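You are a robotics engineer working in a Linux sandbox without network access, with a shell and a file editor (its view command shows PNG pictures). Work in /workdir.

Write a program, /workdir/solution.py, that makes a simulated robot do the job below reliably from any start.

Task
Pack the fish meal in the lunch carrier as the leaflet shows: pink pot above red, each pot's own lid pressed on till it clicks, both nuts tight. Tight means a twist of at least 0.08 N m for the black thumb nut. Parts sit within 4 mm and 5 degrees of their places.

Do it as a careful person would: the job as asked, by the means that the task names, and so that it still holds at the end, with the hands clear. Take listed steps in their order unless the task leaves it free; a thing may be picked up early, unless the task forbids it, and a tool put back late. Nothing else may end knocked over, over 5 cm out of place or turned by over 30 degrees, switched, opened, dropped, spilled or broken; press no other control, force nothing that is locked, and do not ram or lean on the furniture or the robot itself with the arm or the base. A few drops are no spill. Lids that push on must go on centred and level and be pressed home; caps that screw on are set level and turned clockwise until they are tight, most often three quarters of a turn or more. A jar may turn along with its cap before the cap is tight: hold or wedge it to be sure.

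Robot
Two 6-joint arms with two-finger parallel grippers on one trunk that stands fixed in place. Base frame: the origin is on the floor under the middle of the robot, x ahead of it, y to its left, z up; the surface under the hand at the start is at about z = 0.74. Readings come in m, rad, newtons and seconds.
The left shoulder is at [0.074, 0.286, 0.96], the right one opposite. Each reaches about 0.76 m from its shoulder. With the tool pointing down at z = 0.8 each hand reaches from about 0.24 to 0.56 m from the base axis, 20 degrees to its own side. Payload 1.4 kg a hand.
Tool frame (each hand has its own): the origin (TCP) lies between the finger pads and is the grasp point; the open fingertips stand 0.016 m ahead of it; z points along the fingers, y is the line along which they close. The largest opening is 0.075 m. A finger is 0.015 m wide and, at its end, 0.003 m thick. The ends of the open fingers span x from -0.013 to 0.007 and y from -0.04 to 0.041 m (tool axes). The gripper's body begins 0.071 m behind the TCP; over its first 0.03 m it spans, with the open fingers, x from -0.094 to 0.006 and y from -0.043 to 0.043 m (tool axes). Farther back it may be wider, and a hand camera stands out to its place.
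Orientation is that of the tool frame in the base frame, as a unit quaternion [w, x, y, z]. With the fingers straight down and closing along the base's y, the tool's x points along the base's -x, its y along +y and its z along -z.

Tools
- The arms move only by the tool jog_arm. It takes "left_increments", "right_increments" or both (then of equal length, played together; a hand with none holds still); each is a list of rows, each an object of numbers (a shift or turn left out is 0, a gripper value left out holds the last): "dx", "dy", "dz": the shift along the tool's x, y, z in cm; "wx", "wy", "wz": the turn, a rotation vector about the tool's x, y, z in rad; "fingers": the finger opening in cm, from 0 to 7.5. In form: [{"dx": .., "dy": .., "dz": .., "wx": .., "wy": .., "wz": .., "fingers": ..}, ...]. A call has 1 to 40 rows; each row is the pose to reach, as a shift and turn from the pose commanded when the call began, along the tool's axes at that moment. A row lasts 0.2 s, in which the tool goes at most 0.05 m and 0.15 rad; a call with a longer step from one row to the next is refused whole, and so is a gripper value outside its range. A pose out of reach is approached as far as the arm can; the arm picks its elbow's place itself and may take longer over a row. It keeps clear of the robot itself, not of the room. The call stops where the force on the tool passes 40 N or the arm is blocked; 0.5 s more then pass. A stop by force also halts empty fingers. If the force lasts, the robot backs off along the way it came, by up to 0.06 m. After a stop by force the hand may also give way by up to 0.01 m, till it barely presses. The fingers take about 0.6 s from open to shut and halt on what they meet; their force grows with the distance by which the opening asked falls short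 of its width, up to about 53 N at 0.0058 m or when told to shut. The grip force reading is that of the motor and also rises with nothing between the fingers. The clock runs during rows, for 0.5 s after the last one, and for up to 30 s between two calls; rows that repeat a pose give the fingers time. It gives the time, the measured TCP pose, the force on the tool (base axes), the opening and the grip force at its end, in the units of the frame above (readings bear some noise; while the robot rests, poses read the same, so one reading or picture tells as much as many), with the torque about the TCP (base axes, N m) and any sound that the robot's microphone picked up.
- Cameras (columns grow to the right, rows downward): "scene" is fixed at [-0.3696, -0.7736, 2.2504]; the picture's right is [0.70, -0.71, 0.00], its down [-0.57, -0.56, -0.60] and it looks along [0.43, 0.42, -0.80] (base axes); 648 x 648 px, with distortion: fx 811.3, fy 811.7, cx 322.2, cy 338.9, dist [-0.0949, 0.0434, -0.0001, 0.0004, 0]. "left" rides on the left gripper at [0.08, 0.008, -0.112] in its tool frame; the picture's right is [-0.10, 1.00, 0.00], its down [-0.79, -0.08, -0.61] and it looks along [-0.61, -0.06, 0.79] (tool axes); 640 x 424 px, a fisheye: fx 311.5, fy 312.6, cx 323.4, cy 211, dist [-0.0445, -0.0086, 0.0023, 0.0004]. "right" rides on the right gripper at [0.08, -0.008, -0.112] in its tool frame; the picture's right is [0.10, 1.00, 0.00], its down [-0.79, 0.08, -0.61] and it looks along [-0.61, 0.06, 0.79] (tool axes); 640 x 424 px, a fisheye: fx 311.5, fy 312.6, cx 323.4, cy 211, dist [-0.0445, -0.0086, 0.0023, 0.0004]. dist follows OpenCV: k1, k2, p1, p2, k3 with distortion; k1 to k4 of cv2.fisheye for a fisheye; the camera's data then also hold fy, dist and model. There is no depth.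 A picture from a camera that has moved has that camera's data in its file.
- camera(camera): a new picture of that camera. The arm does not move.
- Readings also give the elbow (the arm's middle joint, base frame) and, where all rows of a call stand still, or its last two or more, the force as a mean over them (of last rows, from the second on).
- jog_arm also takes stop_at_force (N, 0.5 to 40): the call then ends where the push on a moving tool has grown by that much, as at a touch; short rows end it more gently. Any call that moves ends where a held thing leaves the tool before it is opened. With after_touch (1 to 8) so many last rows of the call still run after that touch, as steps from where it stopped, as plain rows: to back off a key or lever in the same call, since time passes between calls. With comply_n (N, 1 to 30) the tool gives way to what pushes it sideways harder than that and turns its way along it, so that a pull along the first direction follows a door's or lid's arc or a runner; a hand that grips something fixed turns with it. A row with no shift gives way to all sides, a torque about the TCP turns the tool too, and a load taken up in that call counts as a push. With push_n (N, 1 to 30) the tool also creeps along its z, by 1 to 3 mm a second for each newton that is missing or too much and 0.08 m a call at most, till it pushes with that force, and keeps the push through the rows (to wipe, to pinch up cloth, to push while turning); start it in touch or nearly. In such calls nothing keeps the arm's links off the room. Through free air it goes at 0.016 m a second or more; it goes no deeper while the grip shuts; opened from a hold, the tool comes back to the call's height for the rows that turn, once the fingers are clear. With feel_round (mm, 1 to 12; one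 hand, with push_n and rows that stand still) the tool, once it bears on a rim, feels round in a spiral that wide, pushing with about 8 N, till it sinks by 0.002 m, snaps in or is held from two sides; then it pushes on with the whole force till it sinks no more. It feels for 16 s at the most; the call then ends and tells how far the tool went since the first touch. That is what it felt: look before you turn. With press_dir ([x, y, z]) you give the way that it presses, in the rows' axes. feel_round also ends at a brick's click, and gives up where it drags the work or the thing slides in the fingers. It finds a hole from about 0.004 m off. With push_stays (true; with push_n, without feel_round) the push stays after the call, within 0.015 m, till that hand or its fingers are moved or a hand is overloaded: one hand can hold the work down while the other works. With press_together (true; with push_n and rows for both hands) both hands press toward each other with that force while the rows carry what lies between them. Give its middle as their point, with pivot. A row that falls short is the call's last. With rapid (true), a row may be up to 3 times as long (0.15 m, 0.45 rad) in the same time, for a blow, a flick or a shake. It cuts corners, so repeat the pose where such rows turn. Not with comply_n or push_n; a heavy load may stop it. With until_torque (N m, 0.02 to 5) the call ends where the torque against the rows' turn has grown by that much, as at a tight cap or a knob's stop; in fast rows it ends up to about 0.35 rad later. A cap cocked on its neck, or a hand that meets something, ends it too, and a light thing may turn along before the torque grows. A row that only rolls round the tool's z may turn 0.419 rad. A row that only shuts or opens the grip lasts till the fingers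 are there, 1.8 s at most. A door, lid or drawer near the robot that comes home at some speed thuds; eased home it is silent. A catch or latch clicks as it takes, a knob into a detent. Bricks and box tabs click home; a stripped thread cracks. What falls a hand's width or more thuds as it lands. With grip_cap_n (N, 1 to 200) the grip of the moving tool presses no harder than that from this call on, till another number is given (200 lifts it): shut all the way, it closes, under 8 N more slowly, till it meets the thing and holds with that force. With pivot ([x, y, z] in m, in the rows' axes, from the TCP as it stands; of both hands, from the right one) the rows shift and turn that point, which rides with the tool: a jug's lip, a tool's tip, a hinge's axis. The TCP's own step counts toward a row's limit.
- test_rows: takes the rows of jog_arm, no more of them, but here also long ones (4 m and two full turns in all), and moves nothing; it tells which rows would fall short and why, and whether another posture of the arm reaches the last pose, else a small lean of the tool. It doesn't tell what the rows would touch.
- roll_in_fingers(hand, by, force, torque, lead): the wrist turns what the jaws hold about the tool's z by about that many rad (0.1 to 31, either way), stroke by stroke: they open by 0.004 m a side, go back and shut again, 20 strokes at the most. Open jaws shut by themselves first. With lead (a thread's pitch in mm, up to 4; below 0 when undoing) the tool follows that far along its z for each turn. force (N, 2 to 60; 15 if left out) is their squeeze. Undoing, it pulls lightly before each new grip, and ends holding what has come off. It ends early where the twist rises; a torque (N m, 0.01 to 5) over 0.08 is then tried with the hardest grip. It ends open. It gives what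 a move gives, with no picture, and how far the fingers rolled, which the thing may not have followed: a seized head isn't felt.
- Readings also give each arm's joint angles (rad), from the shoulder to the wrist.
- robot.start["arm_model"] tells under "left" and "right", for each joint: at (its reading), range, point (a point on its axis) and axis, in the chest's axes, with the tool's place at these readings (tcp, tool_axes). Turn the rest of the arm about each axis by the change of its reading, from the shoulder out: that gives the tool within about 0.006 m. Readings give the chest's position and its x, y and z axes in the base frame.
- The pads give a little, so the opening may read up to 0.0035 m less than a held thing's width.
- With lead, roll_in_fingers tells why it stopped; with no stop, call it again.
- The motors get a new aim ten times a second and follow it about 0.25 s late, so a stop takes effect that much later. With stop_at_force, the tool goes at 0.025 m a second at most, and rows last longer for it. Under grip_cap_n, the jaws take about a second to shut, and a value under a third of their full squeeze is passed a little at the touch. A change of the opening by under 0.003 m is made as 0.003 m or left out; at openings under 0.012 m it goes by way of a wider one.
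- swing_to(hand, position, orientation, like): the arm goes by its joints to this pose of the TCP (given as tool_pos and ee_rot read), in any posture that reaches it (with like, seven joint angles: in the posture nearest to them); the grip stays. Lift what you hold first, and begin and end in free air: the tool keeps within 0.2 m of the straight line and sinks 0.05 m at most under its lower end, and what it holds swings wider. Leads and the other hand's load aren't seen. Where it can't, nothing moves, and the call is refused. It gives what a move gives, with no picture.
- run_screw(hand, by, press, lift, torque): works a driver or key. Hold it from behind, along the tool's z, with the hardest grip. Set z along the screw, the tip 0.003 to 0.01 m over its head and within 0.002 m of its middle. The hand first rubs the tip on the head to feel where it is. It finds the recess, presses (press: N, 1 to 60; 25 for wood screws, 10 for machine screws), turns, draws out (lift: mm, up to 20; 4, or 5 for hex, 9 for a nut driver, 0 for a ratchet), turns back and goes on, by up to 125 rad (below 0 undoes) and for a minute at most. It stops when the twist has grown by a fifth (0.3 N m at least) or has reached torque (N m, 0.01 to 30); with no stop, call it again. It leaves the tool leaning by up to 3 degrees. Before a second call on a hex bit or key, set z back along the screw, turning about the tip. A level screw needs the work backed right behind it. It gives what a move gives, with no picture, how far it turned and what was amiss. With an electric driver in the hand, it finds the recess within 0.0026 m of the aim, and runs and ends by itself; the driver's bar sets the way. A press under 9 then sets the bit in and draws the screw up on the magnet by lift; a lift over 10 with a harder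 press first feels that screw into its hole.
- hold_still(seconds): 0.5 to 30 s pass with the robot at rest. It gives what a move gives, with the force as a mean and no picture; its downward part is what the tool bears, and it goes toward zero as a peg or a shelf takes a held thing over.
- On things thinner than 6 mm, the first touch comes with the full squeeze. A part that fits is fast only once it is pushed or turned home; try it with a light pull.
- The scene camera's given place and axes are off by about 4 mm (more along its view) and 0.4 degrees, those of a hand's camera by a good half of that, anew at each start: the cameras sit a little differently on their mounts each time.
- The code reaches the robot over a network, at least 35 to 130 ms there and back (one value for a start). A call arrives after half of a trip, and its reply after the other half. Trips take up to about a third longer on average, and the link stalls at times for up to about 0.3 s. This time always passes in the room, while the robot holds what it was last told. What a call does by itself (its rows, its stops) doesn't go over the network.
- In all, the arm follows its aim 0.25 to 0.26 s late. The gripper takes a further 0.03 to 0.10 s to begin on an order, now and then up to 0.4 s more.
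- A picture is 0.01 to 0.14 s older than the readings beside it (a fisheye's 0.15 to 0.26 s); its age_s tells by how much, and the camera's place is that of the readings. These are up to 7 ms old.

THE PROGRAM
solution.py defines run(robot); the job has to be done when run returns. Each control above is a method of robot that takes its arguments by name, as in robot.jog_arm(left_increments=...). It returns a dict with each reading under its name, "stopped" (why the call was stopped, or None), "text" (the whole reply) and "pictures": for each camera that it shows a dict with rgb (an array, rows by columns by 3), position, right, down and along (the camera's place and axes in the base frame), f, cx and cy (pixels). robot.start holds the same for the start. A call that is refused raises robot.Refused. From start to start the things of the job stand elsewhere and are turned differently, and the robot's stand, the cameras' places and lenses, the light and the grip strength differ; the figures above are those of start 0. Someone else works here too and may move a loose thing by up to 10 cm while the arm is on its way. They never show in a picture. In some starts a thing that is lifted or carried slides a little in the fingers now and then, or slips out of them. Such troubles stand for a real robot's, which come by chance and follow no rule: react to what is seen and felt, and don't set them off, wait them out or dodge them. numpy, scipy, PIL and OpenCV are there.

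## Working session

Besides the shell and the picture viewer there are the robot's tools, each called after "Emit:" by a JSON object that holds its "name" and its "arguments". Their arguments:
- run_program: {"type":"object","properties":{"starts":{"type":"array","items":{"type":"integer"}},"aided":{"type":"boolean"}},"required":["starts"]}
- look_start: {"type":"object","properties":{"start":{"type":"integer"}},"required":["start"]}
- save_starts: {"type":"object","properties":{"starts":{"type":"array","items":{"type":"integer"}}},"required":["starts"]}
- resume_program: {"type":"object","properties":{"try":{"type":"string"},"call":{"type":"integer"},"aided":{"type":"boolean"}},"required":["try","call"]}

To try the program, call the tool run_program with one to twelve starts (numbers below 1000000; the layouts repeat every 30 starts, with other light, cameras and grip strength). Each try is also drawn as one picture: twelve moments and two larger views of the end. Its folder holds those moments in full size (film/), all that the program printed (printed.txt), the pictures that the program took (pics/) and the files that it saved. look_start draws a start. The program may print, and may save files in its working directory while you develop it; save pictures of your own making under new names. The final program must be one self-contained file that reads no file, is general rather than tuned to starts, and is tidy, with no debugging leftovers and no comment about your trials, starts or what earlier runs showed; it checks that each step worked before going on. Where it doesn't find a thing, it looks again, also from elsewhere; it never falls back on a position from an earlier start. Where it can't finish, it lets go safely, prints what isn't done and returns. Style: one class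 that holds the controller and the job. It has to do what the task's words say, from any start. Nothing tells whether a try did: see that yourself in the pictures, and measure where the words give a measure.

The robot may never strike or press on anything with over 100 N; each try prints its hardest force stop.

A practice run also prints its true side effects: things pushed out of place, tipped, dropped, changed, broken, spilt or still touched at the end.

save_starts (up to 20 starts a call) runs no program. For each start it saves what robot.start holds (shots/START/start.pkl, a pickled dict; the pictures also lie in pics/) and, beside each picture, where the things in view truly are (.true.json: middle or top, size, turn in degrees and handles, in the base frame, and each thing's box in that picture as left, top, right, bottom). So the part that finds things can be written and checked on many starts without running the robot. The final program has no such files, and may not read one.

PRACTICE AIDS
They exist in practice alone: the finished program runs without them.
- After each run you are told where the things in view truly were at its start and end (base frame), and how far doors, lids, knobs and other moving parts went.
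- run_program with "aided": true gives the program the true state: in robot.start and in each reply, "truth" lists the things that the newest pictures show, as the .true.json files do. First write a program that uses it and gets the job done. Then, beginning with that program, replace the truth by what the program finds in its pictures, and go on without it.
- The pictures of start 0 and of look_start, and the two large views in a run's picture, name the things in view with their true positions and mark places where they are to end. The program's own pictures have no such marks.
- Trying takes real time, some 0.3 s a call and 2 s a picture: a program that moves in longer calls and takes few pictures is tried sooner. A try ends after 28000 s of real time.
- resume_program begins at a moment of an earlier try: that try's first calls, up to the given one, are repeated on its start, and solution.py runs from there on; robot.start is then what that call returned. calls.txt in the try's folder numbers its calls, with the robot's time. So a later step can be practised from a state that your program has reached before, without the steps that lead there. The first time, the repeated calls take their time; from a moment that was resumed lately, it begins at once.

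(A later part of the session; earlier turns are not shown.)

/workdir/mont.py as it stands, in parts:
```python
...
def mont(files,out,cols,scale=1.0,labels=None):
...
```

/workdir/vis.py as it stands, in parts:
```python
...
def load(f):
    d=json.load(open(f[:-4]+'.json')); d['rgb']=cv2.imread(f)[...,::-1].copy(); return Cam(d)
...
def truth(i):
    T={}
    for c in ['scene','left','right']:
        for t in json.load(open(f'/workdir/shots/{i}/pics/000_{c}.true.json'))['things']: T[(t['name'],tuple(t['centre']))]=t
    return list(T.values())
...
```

View /workdir/start0/pics/000_scene.png

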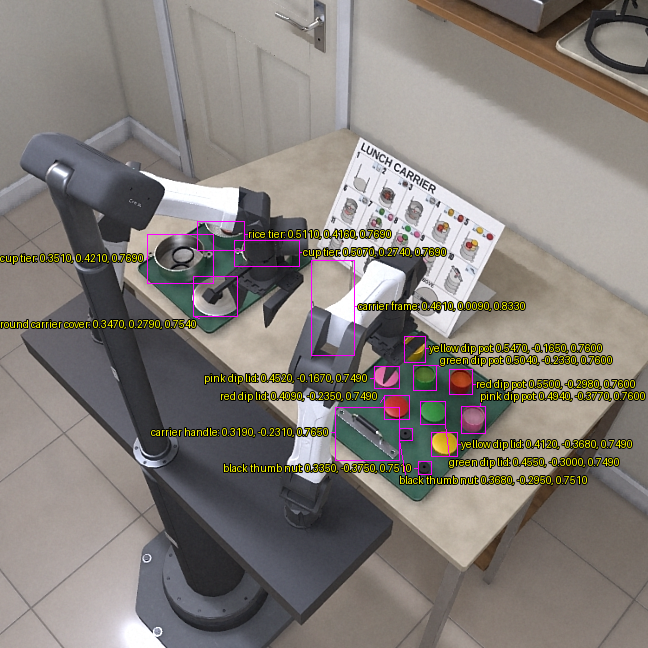

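```bash
cd /workdir; cat exp.py; cat vis.py | head -60; cat t8.py t9.py | head -120
```

```text
from base import *
KP=np.array([80,80,80,15,10,10.])
class X(Base):
    def __init__(s,robot,cal):
        super().__init__(robot,cal); s.bias={h:np.zeros(6) for h in SG}; s.load={h:(0,np.zeros(3)) for h in SG}; s.aim={h:s.pose(h) for h in SG}; s.last=robot.start
    def state(s,f):
        s.cmd,s.bias,s.load,s.aim=pickle.load(open(f'/workdir/runs/{f}/state.pkl','rb'))
    def save(s): super().save(); pickle.dump((s.cmd,s.bias,s.load,s.aim),open('state.pkl','wb'))
    def tr(s,name,near=None,r=None):
        T=[t for t in (r or s.last)['truth'] if name in t['name']]
        if near is not None: T.sort(key=lambda t:np.linalg.norm(np.array(t['centre'][:2])-near[:2]))
        return T[0] if T else None
    def call(s,name,**k):
        s.last=super().call(name,**k); return s.last
    def pt(s,name,near=None):
        t=s.tr(name,near); print('   ',name,t and (t['centre'],t['yaw'],t['tilt'],t['foot_top_z'])); return t
    def qc(s,h,p,R):
        q=s.toq(h,p,R); pp,RR,P,A=fk(h,q,True); w,c=s.load[h]
        return q+s.bias[h]+np.einsum('ij,ij->i',np.cross(pp+RR@c-P,[0,0,w]),A)/KP
    def swing(s,h,p,R):
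        s.bias[h]=np.zeros(6); s.aim[h]=(np.array(p,float),R); s.cmd[h]=fk(h,s.qc(h,p,R)); return s.call('swing_to',hand=h,position=s.cmd[h][0].tolist(),orientation=R2q(s.cmd[h][1]))
    def move(s,h,p,R=None,step=0.03,hold=0,turn=0.11,**k):
        p0,R0=s.aim[h]; R=R0 if R is None else R; p=np.array(p,float)
        w=Rot.from_matrix(R@R0.T).as_rotvec(); n=int(max(np.linalg.norm(p-p0)/step,np.linalg.norm(w)/turn))+1
        P=[fk(h,s.qc(h,p0+(p-p0)*t,rv(w*t)@R0)) for t in np.arange(1,n+1)/n]; P+=[P[-1]]*hold; s.aim[h]=(p,R)
        for i in range(0,len(P),40):
            r=s.rows(h,P[i:i+40],**k)
            if r['stopped']: s.aim[h]=s.pose(h); break
        return r
    def err(s,h):
        p,R=s.pose(h); return s.aim[h][0]-p,Rot.from_matrix(s.aim[h][1]@R.T).as_rotvec()
    def fine(s,h,p,R=None,tol=0.0007,n=6,**k):
        for i in range(n):
            s.move(h,p,R,**k); e,w=s.err(h)
            if np.linalg.norm(e)<tol and np.linalg.norm(w)<tol*12: break
            if i<n-1: s.bias[h]=s.bias[h]+0.65*(s.toq(h,*s.aim[h])-s.q(h))
        print('    fine',i,(e*1e3).round(1),np.degrees(w).round(1),(s.bias[h]*1e3).round())
    def se(s,h,tag=''):
        e,w=s.err(h); print('  ',tag,'z %.4f'%s.pose(h)[0][2],'err',(e*1e3).round(1),np.degrees(w).round(1),'F',s.r[h+'_ft_force'],'T',s.r[h+'_ft_torque'],'w',s.r[h+'_gripper_width'],s.r[h+'_grasp_force'])
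def u(a): return np.array([np.cos(a),np.sin(a),0])
Z=np.array([0,0,1.]); d=np.radians
def tier(b,name,at,level,weight,yaw=-49,obs=True):
    h='left'; hd=d(yaw+30); R=tool_R(hd,d(20)); g=np.array([*at,0.79])+0.0603*u(hd-np.pi/2)
    b.swing(h,g+0.09*Z,R); b.grip(h,0.018); b.pic(h); b.pt(name,g)
    b.fine(h,g,tol=0.001,step=0.02); b.grip(h,0); b.pt(name,g)
    b.load[h]=(weight,np.array([0,0.06,0.02])); b.move(h,g+0.06*Z,step=0.015); b.se(h); b.pic(h); b.pt(name,g)
    b.move(h,[0.40,0.25,0.99]); f=b.tr('frame') or {'centre':[.36,0],'yaw':126}; F=np.array([*f['centre'][:2],0]); hd=d(f['yaw']-180+30); R=tool_R(hd,d(20)); g=F+0.0603*u(hd-np.pi/2)
    b.move(h,g+0.99*Z,R); g[2]=0.944; b.fine(h,g); b.pic(h)
    for k in range(3):
        t=b.pt(name,F); p,R=b.pose(h); c=np.array(t['centre']); dy=d((f['yaw']-t['yaw']+90)%180-90)
        if k and np.abs((F-c)[:2]).max()<0.0005 and abs(dy)<0.01: break
        g=np.r_[F[:2],0.919]+Rz(dy)@(p-c); b.fine(h,g,Rz(dy)@b.aim[h][1])
    b.pic(h)
    if obs:
      for p,R in (([0.30,-0.25,0.96],tool_R(d(70),d(25))),([0.42,-0.24,0.95],tool_R(d(90),d(15))),([0.27,-0.22,0.88],tool_R(d(55),d(40)))):
        try: b.swing('right',p,R); b.call('hold_still',seconds=0.5); b.pic('right')
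        except Exception as e: print(e)
      b.swing('right',[0.30,-0.25,0.96],tool_R(d(70),d(25)))
    for dz in (0.003,0.006,0.009,0.014):
        b.move(h,g-dz*Z); b.se(h); b.pt(name,F)
    b.pic(h); b.pic('right')
    if b.err(h)[0][2]<-0.005: raise RuntimeError('blocked')
    zf=0.744+0.046+0.047*level
    for z in np.linspace(g[2]-0.014,zf+0.008,4)[1:]:
        b.move(h,[g[0],g[1],z],step=0.01,stop_at_force=8); b.se(h); b.pt(name,F); b.pt('frame')
    b.move(h,[g[0],g[1],zf-0.004],step=0.005); b.se(h); b.pt(name,F)
    b.load[h]=(0,np.zeros(3)); b.move(h,b.pose(h)[0]); b.se(h); b.grip(h,0.014); b.pt(name,F); b.move(h,[g[0],g[1],0.97]); b.pic(h); b.pt(name,F); b.pt('frame')
import numpy as np, cv2, json, os, glob
from kin import *
class Cam:
    def __init__(s,d):
        s.d=d; s.p=np.array(d['position'],float); R=np.array([d['right'],d['down'],d['along']],float).T
        u,_,v=np.linalg.svd(R); s.R=u@v
        s.f=np.array([d['f'],d['fy']]); s.c=np.array([d['cx'],d['cy']]); s.k=np.array(d['dist']); s.fish=d['model']=='fisheye'
        s.rgb=d.get('rgb')
    def pix(s,X):
        k=s.k
        if s.fish:
            r=np.hypot(X[...,0],X[...,1])+1e-12; t=np.arctan2(r,X[...,2]); t2=t*t
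            return X[...,:2]*(t*(1+t2*(k[0]+t2*(k[1]+t2*(k[2]+t2*k[3]))))/r)[...,None]*s.f+s.c
        x=X[...,0]/X[...,2];y=X[...,1]/X[...,2];r2=x*x+y*y;g=1+r2*(k[0]+r2*(k[1]+r2*k[4]))
        return np.stack([x*g+2*k[2]*x*y+k[3]*(r2+2*x*x),y*g+k[2]*(r2+2*y*y)+2*k[3]*x*y],-1)*s.f+s.c
    def proj(s,P): return s.pix((np.asarray(P)-s.p)@s.R)
    def rayc(s,uv):
        m=(np.asarray(uv,float)-s.c)/s.f; td=np.linalg.norm(m,axis=-1)+1e-12; t=td.copy(); k=s.k
        for _ in range(8):
            t2=t*t; t=td/((1+t2*(k[0]+t2*(k[1]+t2*(k[2]+t2*k[3])))) if s.fish else (1+t2*(k[0]+t2*k[1])))
        if not s.fish: t=np.arctan(t)
        return np.concatenate([m*(np.sin(t)/td)[...,None],np.cos(t)[...,None]],-1)
    def ray(s,uv): return s.rayc(uv)@s.R.T
    def hit(s,uv,z):
        d=s.ray(uv); return s.p+d*((z-s.p[2])/d[...,2])[...,None]
def load(f):
    d=json.load(open(f[:-4]+'.json')); d['rgb']=cv2.imread(f)[...,::-1].copy(); return Cam(d)
def circ(c,r,z,n=60):
    a=np.linspace(0,2*np.pi,n,endpoint=False); return np.stack([c[0]+r*np.cos(a),c[1]+r*np.sin(a),np.full(n,z)],-1)
def truth(i):
    T={}
    for c in ['scene','left','right']:
        for t in json.load(open(f'/workdir/shots/{i}/pics/000_{c}.true.json'))['things']: T[(t['name'],tuple(t['centre']))]=t
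    return list(T.values())
def dots(im,uv,col,s=1):
    for u in uv:
        if np.isfinite(u).all() and abs(u).max()<5000: cv2.circle(im,tuple(np.round(((u+.5)*s-.5)*16).astype(int)),12,col,-1,cv2.LINE_AA,4)
from t7 import *
O=[]
for r in ['010_start12','011_start12','012_start12','015_start12','016_start12']:
    C=chain(f'runs/{r}/log.pkl'); last={}
    for o in C:
        if o[0] in last and o[0]=='right': O.append((o[1]-o[3],o[2]-o[3],o[1]-o[2],o[5]))
        last[o[0]]=o
E_=np.array([o[0] for o in O])*1e3; M=np.array([o[1] for o in O])*1e3; B=np.array([o[2] for o in O])*1e3
ok=(abs(E_).max(1)<45)&(abs(B).max(1)<16); print(ok.sum())
bins=[-45,-25,-15,-10,-7,-4,0,4,7,10,15,25,45]
print('pull ',' '.join('%12s'%f'{a}..{b}' for a,b in zip(bins,bins[1:])))
for j in range(6):
    s=''
    for a,b in zip(bins,bins[1:]):
        m=ok&(E_[:,j]>=a)&(E_[:,j]<b); s+=' %5.1f(%3.1f)%2d'%(B[m,j].mean(),B[m,j].std(),min(99,m.sum())) if m.sum()>1 else ' '*13
    print('J%d res'%(j+1)+s)
from t6 import *
ims=[]
for s in (12,9,6):
    cal,mount,P,T=pickle.load(open(f'tmp/S{s}.pkl','rb')); V=[]
    for (h,p,q,r),pose in zip(load(s),P): V.append(new_view(p,pose,[(pose@inverse(mount[h]),.0752)]))
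    box=(0.14,0.14+.72-CELL/2,-.66,.66-CELL/2); e,c=seen_from_above(V,box,0.747); hsv=cv2.cvtColor(np.float32(c/255),cv2.COLOR_RGB2HSV)
    m=((abs(hsv[...,0]-155)<35)&(hsv[...,1]>.3)).astype(np.uint8); im=c[...,::-1].copy()
    for k in sorted(cv2.findContours(m,cv2.RETR_EXTERNAL,cv2.CHAIN_APPROX_SIMPLE)[0],key=cv2.contourArea)[-2:]:
        R=cv2.minAreaRect(k); print(s,np.array(R[0])*CELL+[box[0],box[2]],np.array(R[1])*1.5,R[2]); cv2.drawContours(im,[cv2.boxPoints(R).astype(int)],0,(0,0,255))
    ims.append(im)
mont(ims,'tmp/a.png',3)
```

```bash
cd /workdir; python -c "
import pickle
L=pickle.load(open('runs/017_start12/log.pkl','rb'))
for n,k,r in L[3:8]:
    print(n,{a:(b if 'incr' not in a else len(b)) for a,b in k.items()}); print({a:(b if a not in('truth','pic') else '...') for a,b in r.items()})
" | cut -c1-1800; python -c "
import vis,numpy as np
for s in range(20):
    T=vis.truth(s)
    print(s,[(t['name'],np.round(t['centre'],3).tolist(),t['yaw']) for t in T if 'frame' in t['name'] or 'tray' in t['name'] or 'mat' in t['name'] or 'leaflet' in t['name']])
print(vis.truth(0)[0])
print([t['name'] for t in vis.truth(0)])
"; ls shots
```

```text
jog_arm {'right_increments': 1}
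{'stopped': None, 'text': "t: 608.2\nleft_tool_pos: [0.239, 0.192, 0.9875]\nleft_ee_rot: [0.116, 0.454, 0.883, -0.021]\nleft_ft_force: [-0.5, -0.5, -0.5]\nleft_ft_torque: [-0.02, 0.0, 0.01]\nleft_gripper_width: 0.0\nleft_grasp_force: 43.5\nleft_joint angles: [0.604, -0.304, 0.0, 2.039, 1.169, 1.559, -0.346]\nleft_elbow: [0.0118, 0.333, 1.212]\nright_tool_pos: [0.415, -0.0566, 0.9405]\nright_ee_rot: [-0.093, 0.738, -0.664, -0.077]\nright_ft_force: [-2.9, -1.5, -1.8]\nright_ft_torque: [-0.02, -0.01, -0.06]\nright_gripper_width: 0.036\nright_grasp_force: 0.1\nright_joint angles: [0.614, 0.574, 0.0, 1.22, 1.196, 1.381, -1.047]\nright_elbow: [0.194, -0.2059, 1.182]\nright joints allow a turn about the tool's z of: [3.142, -0.873]\nchest position: [0.0, -0.0001, 0.9599]\nchest axes: [[1.0, 0.0, 0.0], [0.0, 1.0, 0.0], [0.0, 0.0, 1.0]]", 't': 608.2, 'left_tool_pos': [0.239, 0.192, 0.9875], 'left_ee_rot': [0.116, 0.454, 0.883, -0.021], 'left_ft_force': [-0.5, -0.5, -0.5], 'left_ft_torque': [-0.02, 0.0, 0.01], 'left_gripper_width': 0.0, 'left_grasp_force': 43.5, 'left_joint angles': [0.604, -0.304, 0.0, 2.039, 1.169, 1.559, -0.346], 'left_elbow': [0.0118, 0.333, 1.212], 'right_tool_pos': [0.415, -0.0566, 0.9405], 'right_ee_rot': [-0.093, 0.738, -0.664, -0.077], 'right_ft_force': [-2.9, -1.5, -1.8], 'right_ft_torque': [-0.02, -0.01, -0.06], 'right_gripper_width': 0.036, 'right_grasp_force': 0.1, 'right_joint angles': [0.614, 0.574, 0.0, 1.22, 1.196, 1.381, -1.047], 'right_elbow': [0.194, -0.2059, 1.182], "right joints allow a turn about the tool's z of": [3.142, -0.873], 'chest position': [0.0, -0.0001, 0.9599], 'chest axes': [[1.0, 0.0, 0.0], [0.0, 1.0, 0.0], [0.0, 0.0, 1.0]], 'truth': '...'}
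jog_arm {'right_increments': 2, 'grip_cap_n': 10}
{'stopped': None, 'text': "t: 609.8\nleft_tool_pos: [0.239, 0.192, 0.9875]\nleft_ee_rot: [0.116, 0.454, 0.883, -0.021]\nleft_ft_force: [0.7, 0.0, 0.2]\nleft_mean force: [0.41, -0.17, 0.05]\nleft_ft_torque: [0.01, -0.02, 0.04]\nleft_gripper_width: 0.0\nleft_grasp_force: 42.9\nleft_joint angles: [0.604, -0.304, 0.0, 2.039, 1.169, 1.559, -0.346]\nleft_elbow: [0.0118, 0.333, 1.212]\nright_tool_pos: [0.4173, -0.0562, 0.9415]\nright_ee_rot: [-0.097, 0.739, -0.663, -0.075]\nright_ft_force: [0.3, 0.3, 0.3]\nright_mean force: [-0.98, -1.1, -0.26]\nright_ft_torque: [-0.01, -0.02, 0.02]\nright_gripper_width: 0.0253\nright_grasp_force: 7.6\nright_joint angles: [0.613, 0.576, 0.0, 1.216, 1.192, 1.381, -1.052]\nright_elbow: [0.194, -0.2059, 1.181]\nright joints allow a turn about the tool's z of: [3.142, -0.873]\nchest position: [0.0, -0.0001, 0.9599]\nchest axes: [[1.0, 0.0, 0.0], [0.0, 1.0, 0.0], [0.0, 0.0, 1.0]]", 't': 609.8, 'left_tool_pos': [0.239, 0.192, 0.9875], 'left_ee_rot': [0.116, 0.454, 0.883, -0.021], 'left_ft_force': [0.7, 0.0, 0.2], 'left_mean force': [0.41, -0.17, 0.05], 'left_ft_torque': [0.01, -0.02, 0.04], 'left_gripper_width': 0.0, 'left_grasp_force': 42.9, 'left_joint angles': [0.604, -0.304, 0.0, 2.039, 1.169, 1.559, -0.346], 'left_elbow': [0.0118, 0.333, 1.212], 'right_tool_pos': [0.4173, -0.0562, 0.9415], 'right_ee_rot': [-0.097, 0.739, -0.663, -0.075], 'right_ft_force': [0.3, 0.3, 0.3], 'right_mean force': [-0.98, -1.1, -0.26], 'right_ft_torque': [-0.01, -0.02, 0.02], 'right_gripper_width': 0.0253, 'right_grasp_force': 7.6, 'right_joint angles': [0.613, 0.576, 0.0, 1.216, 1.192, 1.381, -1.052], 'right_elbow': [0.194, -0.2059, 1.181], "right joints allow a turn about the tool's z of": [3.142, -0.873], 'chest position':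 [0.0, -0.0001, 0.9599], 'chest axes': [[1
jog_arm {'right_increments': 16}
{'stopped': None, 'text': "t: 613.5\nleft_tool_pos: [0.239, 0.192, 0.9875]\nleft_ee_rot: [0.116, 0.454, 0.883, -0.021]\nleft_ft_force: [-0.2, -0.3, 0.7]\nleft_ft_torque: [-0.02, 0.02, 0.02]\nleft_gripper_width: 0.0\nleft_grasp_force: 43.1\nleft_joint angles: [0.604, -0.304, 0.0, 2.039, 1.169, 1.559, -0.346]\nleft_elbow: [0.0118, 0.333, 1.212]\nright_tool_pos: [0.4112, -0.0517, 0.9408]\nright_ee_rot: [0.113, 0.206, 0.972, -0.004]\nright_ft_force: [-1.4, -1.2, -1.8]\nright_ft_torque: [-0.02, 0.0, 0.04]\nright_gripper_width: 0.0255\nright_grasp_force: 7.8\nright_joint angles: [0.595, 0.578, 0.0, 1.216, 1.196, 1.74, 1.0]\nright_elbow: [0.1959, -0.208, 1.181]\nright joints allow a turn about the tool's z of: [1.047, -3.142]\nchest position: [0.0, -0.0001, 0.9599]\nchest axes: [[1.0, 0.0, 0.0], [0.0, 1.0, 0.0], [0.0, 0.0, 1.0]]", 't': 613.5, 'left_tool_pos': [0.239, 0.192, 0.9875], 'left_ee_rot': [0.116, 0.454, 0.883, -0.021], 'left_ft_force': [-0.2, -0.3, 0.7], 'left_ft_torque': [-0.02, 0.02, 0.02], 'left_gripper_width': 0.0, 'left_grasp_force': 43.1, 'left_joint angles': [0.604, -0.304, 0.0, 2.039, 1.169, 1.559, -0.346], 'left_elbow': [0.0118, 0.333, 1.212], 'right_tool_pos': [0.4112, -0.0517, 0.9408], 'right_ee_rot': [0.113, 0.206, 0.972, -0.004], 'right_ft_force': [-1.4, -1.2, -1.8], 'right_ft_torque': [-0.02, 0.0, 0.04], 'right_gripper_width': 0.0255, 'right_grasp_force': 7.8, 'right_joint angles': [0.595, 0.578, 0.0, 1.216, 1.196, 1.74, 1.0], 'right_elbow': [0.1959, -0.208, 1.181], "right joints allow a turn about the tool's z of": [1.047, -3.142], 'chest position': [0.0, -0.0001, 0.9599], 'chest axes': [[1.0, 0.0, 0.0], [0.0, 1.0, 0.0], [0.0, 0.0, 1.0]], 'truth': '...'}
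jog_arm {'right_increments': 2}
{'stopped': None, 'text': "t: 614.7\nleft_tool_pos: [0.239, 0.192, 0.9875]\nleft_ee_rot: [0.116, 0.454, 0.883, -0.021]\nleft_ft_force: [0.3, -1.4, 0.8]\nleft_mean force: [0.31, -0.23, -0.16]\nleft_ft_torque: [-0.03, -0.06, 0.02]\nleft_gripper_width: 0.0\nleft_grasp_force: 43.4\nleft_joint angles: [0.604, -0.304, 0.0, 2.039, 1.169, 1.559, -0.346]\nleft_elbow: [0.0118, 0.333, 1.212]\nright_tool_pos: [0.4107, -0.0516, 0.9412]\nright_ee_rot: [0.113, 0.207, 0.972, -0.005]\nright_ft_force: [-0.9, 0.2, -0.2]\nright_mean force: [-1.22, -0.92, -0.76]\nright_ft_torque: [-0.03, -0.03, 0.01]\nright_gripper_width: 0.0365\nright_grasp_force: 0.2\nright_joint angles: [0.597, 0.578, 0.0, 1.213, 1.201, 1.74, 1.004]\nright_elbow: [0.1959, -0.208, 1.181]\nright joints allow a turn about the tool's z of: [1.047, -3.142]\nchest position: [0.0, -0.0001, 0.9599]\nchest axes: [[1.0, 0.0, 0.0], [0.0, 1.0, 0.0], [0.0, 0.0, 1.0]]", 't': 614.7, 'left_tool_pos': [0.239, 0.192, 0.9875], 'left_ee_rot': [0.116, 0.454, 0.883, -0.021], 'left_ft_force': [0.3, -1.4, 0.8], 'left_mean force': [0.31, -0.23, -0.16], 'left_ft_torque': [-0.03, -0.06, 0.02], 'left_gripper_width': 0.0, 'left_grasp_force': 43.4, 'left_joint angles': [0.604, -0.304, 0.0, 2.039, 1.169, 1.559, -0.346], 'left_elbow': [0.0118, 0.333, 1.212], 'right_tool_pos': [0.4107, -0.0516, 0.9412], 'right_ee_rot': [0.113, 0.207, 0.972, -0.005], 'right_ft_force': [-0.9, 0.2, -0.2], 'right_mean force': [-1.22, -0.92, -0.76], 'right_ft_torque': [-0.03, -0.03, 0.01], 'right_gripper_width': 0.0365, 'right_grasp_force': 0.2, 'right_joint angles': [0.597, 0.578, 0.0, 1.213, 1.201, 1.74, 1.004], 'right_elbow': [0.1959, -0.208, 1.181], "right joints allow a turn about the tool's z of": [1.047, -3.142], 'chest position': [0.0,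 -0.0001, 0.9599], 'chest axes':
jog_arm {'right_increments': 16}
{'stopped': None, 'text': "t: 618.5\nleft_tool_pos: [0.239, 0.192, 0.9875]\nleft_ee_rot: [0.116, 0.454, 0.883, -0.021]\nleft_ft_force: [-0.2, -0.1, -0.5]\nleft_ft_torque: [-0.01, 0.0, 0.0]\nleft_gripper_width: 0.0\nleft_grasp_force: 43.3\nleft_joint angles: [0.604, -0.304, 0.0, 2.039, 1.169, 1.559, -0.346]\nleft_elbow: [0.0118, 0.333, 1.212]\nright_tool_pos: [0.417, -0.0552, 0.9412]\nright_ee_rot: [-0.098, 0.737, -0.664, -0.077]\nright_ft_force: [1.9, 2.0, 0.5]\nright_ft_torque: [-0.03, 0.02, -0.01]\nright_gripper_width: 0.0365\nright_grasp_force: 0.1\nright_joint angles: [0.613, 0.576, 0.0, 1.215, 1.192, 1.377, -1.047]\nright_elbow: [0.194, -0.2059, 1.1808]\nright joints allow a turn about the tool's z of: [3.142, -0.873]\nchest position: [0.0, -0.0001, 0.9599]\nchest axes: [[1.0, 0.0, 0.0], [0.0, 1.0, 0.0], [0.0, 0.0, 1.0]]", 't': 618.5, 'left_tool_pos': [0.239, 0.192, 0.9875], 'left_ee_rot': [0.116, 0.454, 0.883, -0.021], 'left_ft_force': [-0.2, -0.1, -0.5], 'left_ft_torque': [-0.01, 0.0, 0.0], 'left_gripper_width': 0.0, 'left_grasp_force': 43.3, 'left_joint angles': [0.604, -0.304, 0.0, 2.039, 1.169, 1.559, -0.346], 'left_elbow': [0.0118, 0.333, 1.212], 'right_tool_pos': [0.417, -0.0552, 0.9412], 'right_ee_rot': [-0.098, 0.737, -0.664, -0.077], 'right_ft_force': [1.9, 2.0, 0.5], 'right_ft_torque': [-0.03, 0.02, -0.01], 'right_gripper_width': 0.0365, 'right_grasp_force': 0.1, 'right_joint angles': [0.613, 0.576, 0.0, 1.215, 1.192, 1.377, -1.047], 'right_elbow': [0.194, -0.2059, 1.1808], "right joints allow a turn about the tool's z of": [3.142, -0.873], 'chest position': [0.0, -0.0001, 0.9599], 'chest axes': [[1.0, 0.0, 0.0], [0.0, 1.0, 0.0], [0.0, 0.0, 1.0]], 'truth': '...'}
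0 [('carrier frame', [0.461, 0.009, 0.833], -172.0)]
1 [('carrier frame', [0.542, 0.012, 0.833], -177.0)]
2 [('carrier frame', [0.548, -0.025, 0.833], 88.0)]
3 [('carrier frame', [0.575, 0.02, 0.833], -96.0)]
4 [('carrier frame', [0.537, 0.021, 0.833], 60.0)]
5 [('carrier frame', [0.418, -0.028, 0.833], 169.0)]
6 [('carrier frame', [0.569, -0.033, 0.833], 28.0)]
7 [('carrier frame', [0.516, -0.067, 0.833], -90.0)]
8 [('carrier frame', [0.554, -0.038, 0.833], -115.0)]
9 [('carrier frame', [0.482, 0.088, 0.833], 94.0)]
10 [('carrier frame', [0.528, 0.072, 0.833], -64.0)]
11 [('carrier frame', [0.518, -0.113, 0.833], -81.0)]
12 [('carrier frame', [0.463, -0.008, 0.833], 177.0)]
13 [('carrier frame', [0.455, 0.046, 0.833], 84.0)]
14 [('carrier frame', [0.411, -0.109, 0.833], -177.0)]
15 [('carrier frame', [0.501, 0.069, 0.833], -119.0)]
16 [('carrier frame', [0.416, 0.04, 0.833], 146.0)]
17 [('carrier frame', [0.522, 0.062, 0.833], -130.0)]
18 [('carrier frame', [0.422, 0.122, 0.833], -120.0)]
19 [('carrier frame', [0.555, 0.052, 0.833], -54.0)]
{'name': 'carrier frame', 'centre': [0.461, 0.009, 0.833], 'size': [0.164, 0.126, 0.187], 'yaw': -172.0, 'tilt': 0, 'foot_top_z': [0.74, 0.927], 'box': [422, 140, 554, 348]}
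['carrier frame', 'rice tier', 'cup tier', 'cup tier', 'red dip pot', 'yellow dip pot', 'pink dip pot', 'green dip pot', 'round carrier cover', 'carrier handle', 'red dip lid', 'yellow dip lid', 'pink dip lid', 'green dip lid', 'black thumb nut', 'black thumb nut']
0
1
10
11
12
13
14
15
16
17
18
19
2
3
4
5
6
7
8
9
```

```bash
cd /workdir; cat mont.py; ls runs/016_start12/pics runs/015_start12/pics runs/012_start12/pics runs/010_start12/pics | head -150 | tr '\n' ' '; python -c "
import cv2,glob
from mont import mont
F=sorted(glob.glob('runs/018_start2/pics/*_[lr]*.png'))[2:]
mont([cv2.imread(f) for f in (F[0],F[3],F[6],F[8],F[11],F[14])],'tmp/a.png',3)"
```

```text
import sys, cv2, numpy as np
def mont(files,out,cols,scale=1.0,labels=None):
    ims=[cv2.imread(f) if isinstance(f,str) else f for f in files]
    ims=[cv2.resize(i,None,fx=scale,fy=scale,interpolation=cv2.INTER_AREA if scale<1 else cv2.INTER_CUBIC) for i in ims]
    h=max(i.shape[0] for i in ims); w=max(i.shape[1] for i in ims)
    rows=(len(ims)+cols-1)//cols
    M=np.zeros((rows*h,cols*w,3),np.uint8)
    for k,i in enumerate(ims):
        if labels: cv2.putText(i,str(labels[k]),(4,16),0,0.55,(0,255,255),2)
        M[k//cols*h:k//cols*h+i.shape[0],k%cols*w:k%cols*w+i.shape[1]]=i
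    cv2.imwrite(out,M)
if __name__=='__main__':
    mont(sys.argv[4:],sys.argv[1],int(sys.argv[2]),float(sys.argv[3]),[f.split('/')[-1][:-4] for f in sys.argv[4:]])
runs/010_start12/pics: 148_left.json 148_left.png 154_left.json 154_left.png 157_left.json 157_left.png 160_left.json 160_left.png 169_left.json 169_left.png 173_left.json 173_left.png 178_left.json 178_left.png 181_left.json 181_left.png 186_right.json 186_right.png 195_right.json 195_right.png 198_right.json 198_right.png 201_right.json 201_right.png 207_right.json 207_right.png 209_right.json 209_right.png 216_right.json 216_right.png 221_right.json 221_right.png 225_right.json 225_right.png 229_right.json 229_right.png 232_right.json 232_right.png 239_right.json 239_right.png 245_right.json 245_right.png 251_right.json 251_right.png 257_right.json 257_right.png 262_right.json 262_right.png 266_right.json 266_right.png 269_right.json 269_right.png 283_right.json 283_right.png 303_right.json 303_right.png  runs/012_start12/pics: 382_left.json 382_left.png 392_left.json 392_left.png 396_left.json 396_left.png 400_left.json 400_left.png 404_right.json 404_right.png 408_right.json 408_right.png 411_right.json 411_right.png 414_right.json 414_right.png 420_right.json 420_right.png 433_right.json 433_right.png 439_right.json 439_right.png 445_right.json 445_right.png 449_right.json 449_right.png 452_right.json 452_right.png 455_right.json 455_right.png 462_right.json 462_right.png 472_right.json 472_right.png 478_right.json 478_right.png 483_right.json 483_right.png 488_right.json 488_right.png 492_right.json 492_right.png 495_right.json 495_right.png 501_right.json 501_right.png 504_right.json 504_right.png 517_right.json 517_right.png 522_right.json 522_right.png 527_right.json 527_right.png 530_right.json 530_right.png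 533_right.json 533_right.png 541_right.json 541_right.png 544_right.json 544_right.png 556_right.json 556_right.png 562_left.json 562_left.png 571_left.json 571_left.png 574_left.json 574_left.png 576_left.json 576_left.png 578_left.json 578_left.png  runs/015_start12/pics: 565_right.json 565_right.png 574_right.json 574_right.png 583_right.json 583_right.png 590_right.json 590_right.png 603_right.json 603_right.png 607_left.json 607_left.png 612_left.json 612_left.png 615_left.json 
```

View /workdir/tmp/a.png

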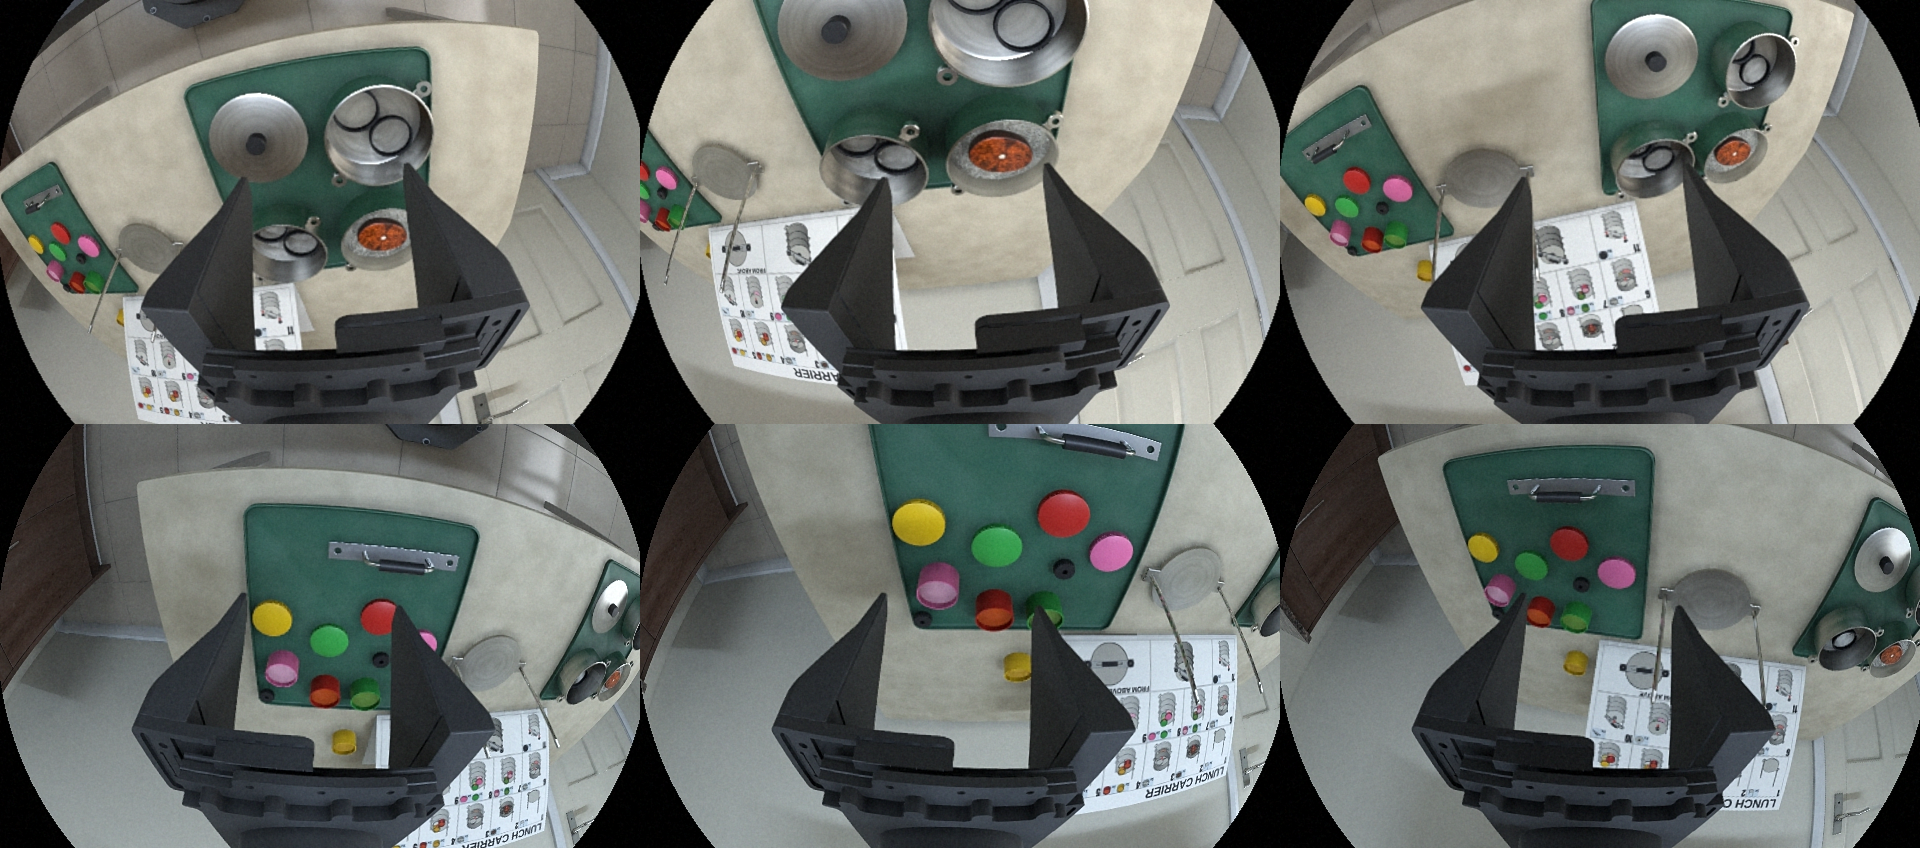

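```bash
cd /workdir; cut -c1-230 runs/017_start12/printed.txt | head -60; ls runs/017_start12; echo; grep -n "lid\|snap" runs/015_start12/printed.txt | cut -c1-200 | head -50
```

```text
    nut ([0.417, -0.058, 0.925], -32.0, 0, [0.917, 0.932])
0 z 0.9336 [ 2.  4. -5.  7. -0. 12.] [-0.02, 0.0, 0.04] 0.0255 7.8 [0.417, -0.058, 0.925] -152.0 [0.917, 0.932] [0.365, -0.008, 0.833] 137.0 613.5
1 z 0.9326 [  1.  -4.   3.   3. -10.   3.] [0.05, -0.02, 0.01] 0.0252 11.6 [0.417, -0.058, 0.924] 87.0 [0.917, 0.932] [0.365, -0.009, 0.833] 136.0 624.5
2 z 0.9317 [  1.   7. -13.  18.  -9.   8.] [-0.1, 0.04, 0.03] 0.0253 7.0 [0.417, -0.058, 0.924] -33.0 [0.916, 0.931] [0.365, -0.009, 0.833] 136.0 634.9
3 z 0.9316 [-1.  2. -6.  8. -5.  9.] [0.01, -0.01, 0.03] 0.0253 10.4 [0.417, -0.058, 0.924] -153.0 [0.916, 0.931] [0.365, -0.009, 0.833] 136.0 645.3
4 z 0.9319 [ 0. -2.  1.  3. -9.  6.] [-0.03, 0.01, 0.06] 0.0253 5.8 [0.417, -0.058, 0.923] 87.0 [0.916, 0.931] [0.365, -0.009, 0.833] 136.0 655.7
5 z 0.9309 [-0.  1. -4.  8. -6.  8.] [-0.07, 0.05, 0.05] 0.0253 6.8 [0.417, -0.058, 0.923] -33.0 [0.915, 0.93] [0.365, -0.009, 0.833] 136.0 665.9
6 z 0.9313 [ -1.   4.  -6.  11. -12.  10.] [-0.04, -0.09, 0.03] 0.0252 10.3 [0.417, -0.058, 0.923] -154.0 [0.915, 0.93] [0.365, -0.009, 0.833] 136.0 676.5
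7 z 0.9317 [ 2.  3. -3.  7. -5.  9.] [-0.04, -0.04, 0.06] 0.0253 7.1 [0.417, -0.058, 0.922] 86.0 [0.915, 0.93] [0.365, -0.009, 0.833] 136.0 686.9
8 z 0.9299 [-3. -1.  1.  3. -9.  8.] [0.0, -0.01, 0.04] 0.0251 11.2 [0.417, -0.059, 0.922] -34.0 [0.914, 0.929] [0.365, -0.009, 0.833] 136.0 698.1
9 z 0.9308 [ 1.  3. -3.  7.  1.  8.] [-0.09, 0.01, 0.07] 0.0252 10.6 [0.417, -0.059, 0.922] -155.0 [0.914, 0.929] [0.365, -0.009, 0.833] 136.0 708.5
10 z 0.9306 [ 1.  2. -2.  7. -2.  9.] [-0.12, 0.11, 0.03] 0.0253 6.2 [0.417, -0.059, 0.921] 85.0 [0.914, 0.929] [0.365, -0.009, 0.833] 136.0 718.9
11 z 0.9288 [ 1.  2. -5.  7. -2.  5.] [0.05, -0.06, 0.02] 0.0251 11.7 [0.417, -0.059, 0.921] -35.0 [0.913, 0.928] [0.365, -0.009, 0.833] 136.0 729.6
12 z 0.9299 [ -3.   1.  -0.   3. -10.   3.] [-0.08, 0.01, 0.04] 0.0251 11.1 [0.417, -0.059, 0.921] -155.0 [0.913, 0.928] [0.365, -0.009, 0.833] 136.0 740.1
13 z 0.9302 [-1.  0.  3.  1. -2.  9.] [-0.03, 0.04, 0.01] 0.0253 7.0 [0.417, -0.059, 0.92] 85.0 [0.913, 0.928] [0.365, -0.009, 0.833] 136.0 750.3
14 z 0.9284 [-1. -3.  4.  3. -5. 12.] [-0.07, -0.05, 0.05] 0.0251 11.0 [0.417, -0.059, 0.92] -35.0 [0.912, 0.927] [0.365, -0.009, 0.833] 136.0 761.0
15 z 0.9294 [-1.  1.  3.  3. -8.  9.] [-0.01, -0.02, 0.05] 0.0253 7.3 [0.417, -0.059, 0.92] -155.0 [0.912, 0.927] [0.365, -0.009, 0.833] 136.0 771.5
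16 z 0.9276 [-1. -1. -2.  9. -8. 10.] [-0.07, 0.05, 0.1] 0.0251 10.0 [0.417, -0.059, 0.919] 85.0 [0.912, 0.927] [0.365, -0.009, 0.833] 136.0 781.9
17 z 0.9271 [ 1.  1. -2.  3. -5. 23.] [0.04, -0.02, 0.14] 0.0253 11.2 [0.416, -0.061, 0.919] 62.0 [0.912, 0.927] [0.365, -0.01, 0.833] 135.0 792.3
18 z 0.9275 [-2. -2.  3.  5. -8. 19.] [0.02, -0.02, 0.23] 0.0255 9.9 [0.416, -0.061, 0.919] 62.0 [0.912, 0.927] [0.365, -0.01, 0.833] 135.0 802.5
 * 85 jog_arm stopped in row 15 (right hand): the held thing left the tool; the commanded pose is now the measured one ['stopped in row 15 (right hand): the held thing left the tool; the commanded pose is now the measured one']
19 z 0.9300 [0. 0. 0. 0. 0. 0.] [-0.05, -0.01, -0.01] 0.012 2.1 [0.413, -0.064, 0.919] 60.0 [0.912, 0.927] [0.364, -0.012, 0.833] 133.0 812.6
20 z 0.9284 [ 15.   5.  -4.  24. -55.   7.] [0.02, -0.02, -0.01] 0.0165 3.7 [0.409, -0.068, 0.919] 58.0 [0.912, 0.927] [0.363, -0.013, 0.834] 130.0 823.1
 * 93 jog_arm stopped in row 16 (right hand): the held thing left the tool; the commanded pose is now the measured one ['stopped in row 16 (right hand): the held thing left the tool; the commanded pose is now the measured one']
21 z 0.9314 [0. 0. 0. 0. 0. 0.] [-0.02, -0.02, -0.02] 0.0 37.2 [0.407, -0.071, 0.919] 56.0 [0.912, 0.927] [0.363, -0.014, 0.833] 128.0 834.1
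 * 97 jog_arm stopped in row 14 (right hand): the held thing left the tool; the commanded pose is now the measured one ['stopped in row 14 (right hand): the held thing left the tool; the commanded pose is now the measured one']
22 z 0.9300 [0. 0. 0. 0. 0. 0.] [-0.03, -0.03, 0.01] 0.0 15.0 [0.401, -0.077, 0.919] 51.0 [0.912, 0.927] [0.361, -0.017, 0.833] 124.0 844.7
real 502.5292501449585
Traceback (most recent call last):
  File "solution.py", line 6, in run
    b.state('016_start12'); b.pic('right'); strokes2(b,1,28)
                                            ~~~~~~~~^^^^^^^^
  File "/workdir/exp2.py", line 171, in strokes2
    b.grip(h,0.036); c=np.array(b.tr(name,P)['centre']); arc(c,-A,A)
                                                         ~~~^^^^^^^^
  File "/workdir/exp2.py", line 166, in arc
    b.aim[h]=(c-R@off,R); return b.rows(h,Ps,**k)
                                 ~~~~~~^^^^^^^^^^
  File "/workdir/base.py", line 32, in rows
    r=s.call('jog_arm',**{h+'_increments':rows},**k); s.cmd[h]=s.read(h) if r['stopped'] else poses[-1]; return r
  File "/workdir/exp2.py", line 13, in call
    r=super().call(name,**k)
  File "/workdir/exp.py", line 14, in call
    s.last=super().call(name,**k); return s.last
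           ~~~~~~~~~~~~^^^^^^^^^^
  File "/workdir/base.py", line 19, in call
    r=getattr(s.robot,name)(**k); s.log.append((name,k,{a:b for a,b in r.items() if a!='pictures'}))
Refused: row 1 steps farther than a row can; nothing moved
calls.txt
film
film.png
log.pkl
pics
printed.txt
solution.py
state.pkl

1:    green dip lid ([0.384, 0.012, 0.875], -43.0, 0, [0.87, 0.88])
4:    green dip lid ([0.384, 0.012, 0.875], -43.0, 0, [0.87, 0.88])
6:    green dip lid ([0.384, 0.012, 0.875], -43.0, 1, [0.87, 0.881])
8:    green dip lid ([0.384, 0.011, 0.875], -43.0, 4, [0.868, 0.882])
10:    green dip lid ([0.384, 0.011, 0.875], -43.0, 4, [0.868, 0.882])
12:    green dip lid ([0.383, 0.011, 0.875], -43.0, 4, [0.868, 0.882])
13: * 18 jog_arm None ['heard: snap']
15:    green dip lid ([0.383, 0.011, 0.874], -43.0, 3, [0.868, 0.881])
16:    green dip lid ([0.384, 0.012, 0.874], -43.0, 0, [0.869, 0.879])
18:    pink dip lid ([0.345, -0.03, 0.875], -64.0, 0, [0.87, 0.88])
21:    pink dip lid ([0.345, -0.03, 0.875], -64.0, 0, [0.87, 0.88])
23:    pink dip lid ([0.345, -0.03, 0.875], -64.0, 0, [0.87, 0.88])
25:    pink dip lid ([0.345, -0.03, 0.875], -64.0, 0, [0.87, 0.881])
27:    pink dip lid ([0.345, -0.03, 0.875], -64.0, 1, [0.87, 0.881])
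29:    pink dip lid ([0.344, -0.031, 0.875], -64.0, 4, [0.868, 0.882])
31:    pink dip lid ([0.344, -0.031, 0.875], -64.0, 4, [0.868, 0.882])
33:    pink dip lid ([0.344, -0.031, 0.875], -64.0, 4, [0.868, 0.882])
35:    pink dip lid ([0.344, -0.031, 0.875], -64.0, 4, [0.868, 0.882])
36: * 37 jog_arm None ['heard: snap']
38:    pink dip lid ([0.344, -0.03, 0.874], -64.0, 2, [0.868, 0.88])
39:    pink dip lid ([0.345, -0.03, 0.874], -64.0, 0, [0.869, 0.879])
```

```bash
cd /workdir; cut -c1-200 runs/016_start12/printed.txt | head -90; python - <<'E'
import pickle
L=pickle.load(open('runs/018_start2/log.pkl','rb'))
for n,k,r in L:
    if n=='camera': print({a:b for a,b in r.items()}); break
E
```

```text
    handle ([0.363, -0.008, 0.971], -44.0, 2, [0.947, 0.994])
    fine 3 [0.  0.2 0.4] [0.  0.  0.1] [-2. -1. -2. -6. -1. -4.]
    handle ([0.363, -0.007, 0.953], -44.0, 1, [0.93, 0.976])
    fine 0 [ 0.1 -0.3  0. ] [-0.1  0.1  0.2] [-2. -1. -2. -6. -1. -4.]
    handle ([0.365, -0.007, 0.954], -44.0, 1, [0.932, 0.977])
    fine 5 [0.1 0.3 1.2] [ 0.3 -0.  -0.3] [-1. -7.  1. -5.  4. -3.]
    handle ([0.365, -0.009, 0.953], -44.0, 2, [0.93, 0.976])
    fine 5 [0.1 0.3 0.5] [-0.1  0.1  0.2] [ 3. -4. -3. -3.  5. -1.]
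    z 0.9712 err [ 0.8 -0.1 -2.2] [0. 0. 0.] F [-1.1, -0.8, -2.5] T [0.03, -0.02, -0.01] w 0.0132 56.1
    handle ([0.366, -0.009, 0.951], -44.0, 1, [0.929, 0.974])
    z 0.9684 err [ 0.3 -0.5 -4.4] [-0.1  0.2  0.1] F [-0.5, 0.7, 0.9] T [0.02, 0.09, 0.0] w 0.0132 55.8
    handle ([0.366, -0.009, 0.949], -44.0, 1, [0.926, 0.972])
    z 0.9620 err [ 0.7 -0.1 -4. ] [-0.1  0.2  0.1] F [0.3, 0.7, -0.6] T [0.01, 0.03, -0.01] w 0.0132 56.1
    handle ([0.366, -0.009, 0.942], -44.0, 1, [0.919, 0.965])
    z 0.9558 err [ 0.6  0.  -3.8] [-0.1  0.2  0.1] F [0.5, -0.1, -0.4] T [-0.02, 0.0, -0.02] w 0.0132 55.3
    handle ([0.366, -0.009, 0.936], -44.0, 1, [0.913, 0.959])
    z 0.9491 err [ 0.5 -0.  -5. ] [-0.3  0.3  0.2] F [-0.3, 0.3, -1.2] T [-0.05, 0.05, 0.0] w 0.0132 55.5
    handle ([0.366, -0.008, 0.929], -44.0, 1, [0.907, 0.952])
    z 0.9476 err [ -0.7  -0.6 -13.6] [-0.8  0.9  0.1] F [-2.0, 0.0, 5.6] T [0.03, 0.2, 0.01] w 0.0132 56.4
    handle ([0.367, -0.008, 0.928], -44.0, 1, [0.906, 0.951])
    handle ([0.366, -0.008, 0.928], -44.0, 0, [0.907, 0.95])
    frame ([0.365, -0.008, 0.833], 136.0, 0, [0.74, 0.927])
    nut ([0.257, -0.37, 0.751], -90.0, 0, [0.744, 0.759])
    fine 2 [ 0.6 -0.5  0. ] [-0.1 -0.2  0. ] [-3.  4. -2. -4.  4. -1.]
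    nut ([0.257, -0.37, 0.751], -90.0, 0, [0.744, 0.759])
    z 0.7650 err [0.3 1.1 0. ] [ 0.2 -0.1  0.3] F [1.1, -0.3, 0.4] T [-0.01, 0.05, 0.01] w 0.0246 16.3
    nut ([0.258, -0.37, 0.752], -91.0, 0, [0.744, 0.759])
    z 0.8238 err [1.  0.4 1.2] [ 0.2 -0.4  0.3] F [0.7, -0.8, -0.7] T [0.01, -0.03, -0.01] w 0.0246 16.3
    nut ([0.256, -0.369, 0.81], -91.0, 0, [0.803, 0.818])
    nut ([0.256, -0.369, 0.81], -91.0, 0, [0.803, 0.818])
in hand [-1.9002  0.3853 14.5537]
    nut ([0.42, -0.061, 0.956], 63.0, 2, [0.948, 0.964])
    fine 5 [-1.1 -1.1 -3.8] [-0.4  0.4 -0. ] [  2.  -6. -11.   7.  -1.  -5.]
    nut ([0.417, -0.055, 0.942], 64.0, 2, [0.934, 0.95])
    fine 2 [ 0.5  0.3 -0.2] [ 0.1 -0.  -0. ] [-3. -4. -3.  5. -2. -6.]
    nut ([0.416, -0.058, 0.941], 64.0, 2, [0.933, 0.949])
    z 0.9503 err [ 0.5  0.3 -0.1] [ 0.2 -0.2 -0.1] F [0.6, 1.0, 0.7] T [-0.02, 0.0, -0.01] w 0.0246 16.7
    nut ([0.416, -0.058, 0.937], 64.0, 2, [0.929, 0.945])
    z 0.9466 err [ 0.6  0.3 -0.3] [ 0.1 -0.1 -0. ] F [1.6, -0.1, 0.6] T [-0.02, -0.01, 0.0] w 0.0246 16.4
    nut ([0.416, -0.058, 0.933], 64.0, 2, [0.925, 0.941])
    z 0.9433 err [ 0.4  0.  -1.1] [-0.1  0.2  0. ] F [0.9, 0.5, 0.1] T [-0.01, 0.0, -0.03] w 0.0246 16.8
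    nut ([0.416, -0.058, 0.93], 64.0, 2, [0.922, 0.938])
    z 0.9388 err [-0.3  0.1 -2.5] [-0.1  0.3 -0.1] F [1.8, 1.6, 1.5] T [0.03, 0.11, 0.03] w 0.0246 16.1
    nut ([0.417, -0.058, 0.925], 63.0, 0, [0.918, 0.933])
    nut ([0.417, -0.058, 0.925], 63.0, 0, [0.918, 0.933])
    z 0.9379 err [-0.9 -0.8 -4. ] [-0.5  0.5 -0.8] F [-3.2, -1.8, -1.1] T [-0.11, -0.09, 0.05] w 0.0246 16.2
    nut ([0.417, -0.058, 0.925], 23.0, 0, [0.918, 0.933])
    z 0.9382 err [-2.5 -0.8 -4.4] [-0.6  0.9 -0.6] F [0.8, 0.7, -0.1] T [-0.08, 0.01, 0.07] w 0.0246 15.9
    nut ([0.417, -0.058, 0.925], -17.0, 0, [0.917, 0.933])
    frame ([0.365, -0.008, 0.833], 136.0, 0, [0.74, 0.927])
    nut ([0.417, -0.058, 0.925], -17.0, 0, [0.917, 0.932])
    nut ([0.417, -0.058, 0.925], -6.0, 0, [0.917, 0.933])
    z 0.9449 err [-0.7  2.3 -5.4] [ 0.2  0.6 -0.4] F [2.8, 0.8, 2.7] T [0.02, 0.04, 0.05] w 0.0 23.2
    nut ([0.417, -0.058, 0.925], -7.0, 0, [0.917, 0.933])
    z 0.9443 err [ 1.1  3.4 -4.7] [ 0.   0.1 -0.5] F [-0.9, -0.4, 0.4] T [0.02, -0.01, 0.0] w 0.0 23.3
    nut ([0.417, -0.058, 0.925], -9.0, 0, [0.917, 0.932])
    frame ([0.365, -0.008, 0.833], 136.0, 0, [0.74, 0.927])
    nut ([0.417, -0.058, 0.925], -12.0, 0, [0.917, 0.932])
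    nut ([0.417, -0.058, 0.925], -11.0, 0, [0.917, 0.932])
    z 0.9448 err [-1.1  2.  -5.6] [-0.2  0.4 -0.8] F [1.9, 0.1, 1.6] T [-0.01, 0.01, 0.04] w 0.0 21.2
    nut ([0.417, -0.058, 0.925], -12.0, 0, [0.917, 0.932])
    z 0.9444 err [ 1.2  5.3 -5.1] [ 0.6  0.1 -0.5] F [0.8, 0.6, 2.4] T [0.02, -0.04, 0.03] w 0.0 21.4
    nut ([0.417, -0.058, 0.925], -12.0, 0, [0.917, 0.932])
    frame ([0.365, -0.008, 0.833], 136.0, 0, [0.74, 0.927])
    nut ([0.417, -0.058, 0.925], -47.0, 0, [0.917, 0.932])
real 197.77016377449036
{'stopped': None, 'text': 'taken', 'taken': '', 'pic': {'position': array([0.2426, 0.3258, 1.0906]), 'right': array([0.0917, 0.9957, 0.0086]), 'down': array([ 0.7865, -0.0777,  0.6126]), 'along': array([ 0.6108, -0.0494, -0.7903]), 'f': 311.5, 'cx': 323.4, 'cy': 211.0, 'fy': 312.6, 'dist': array([-0.0445, -0.0086,  0.0023,  0.0004]), 'model': 'fisheye', 'age_s': 0.208}}
```

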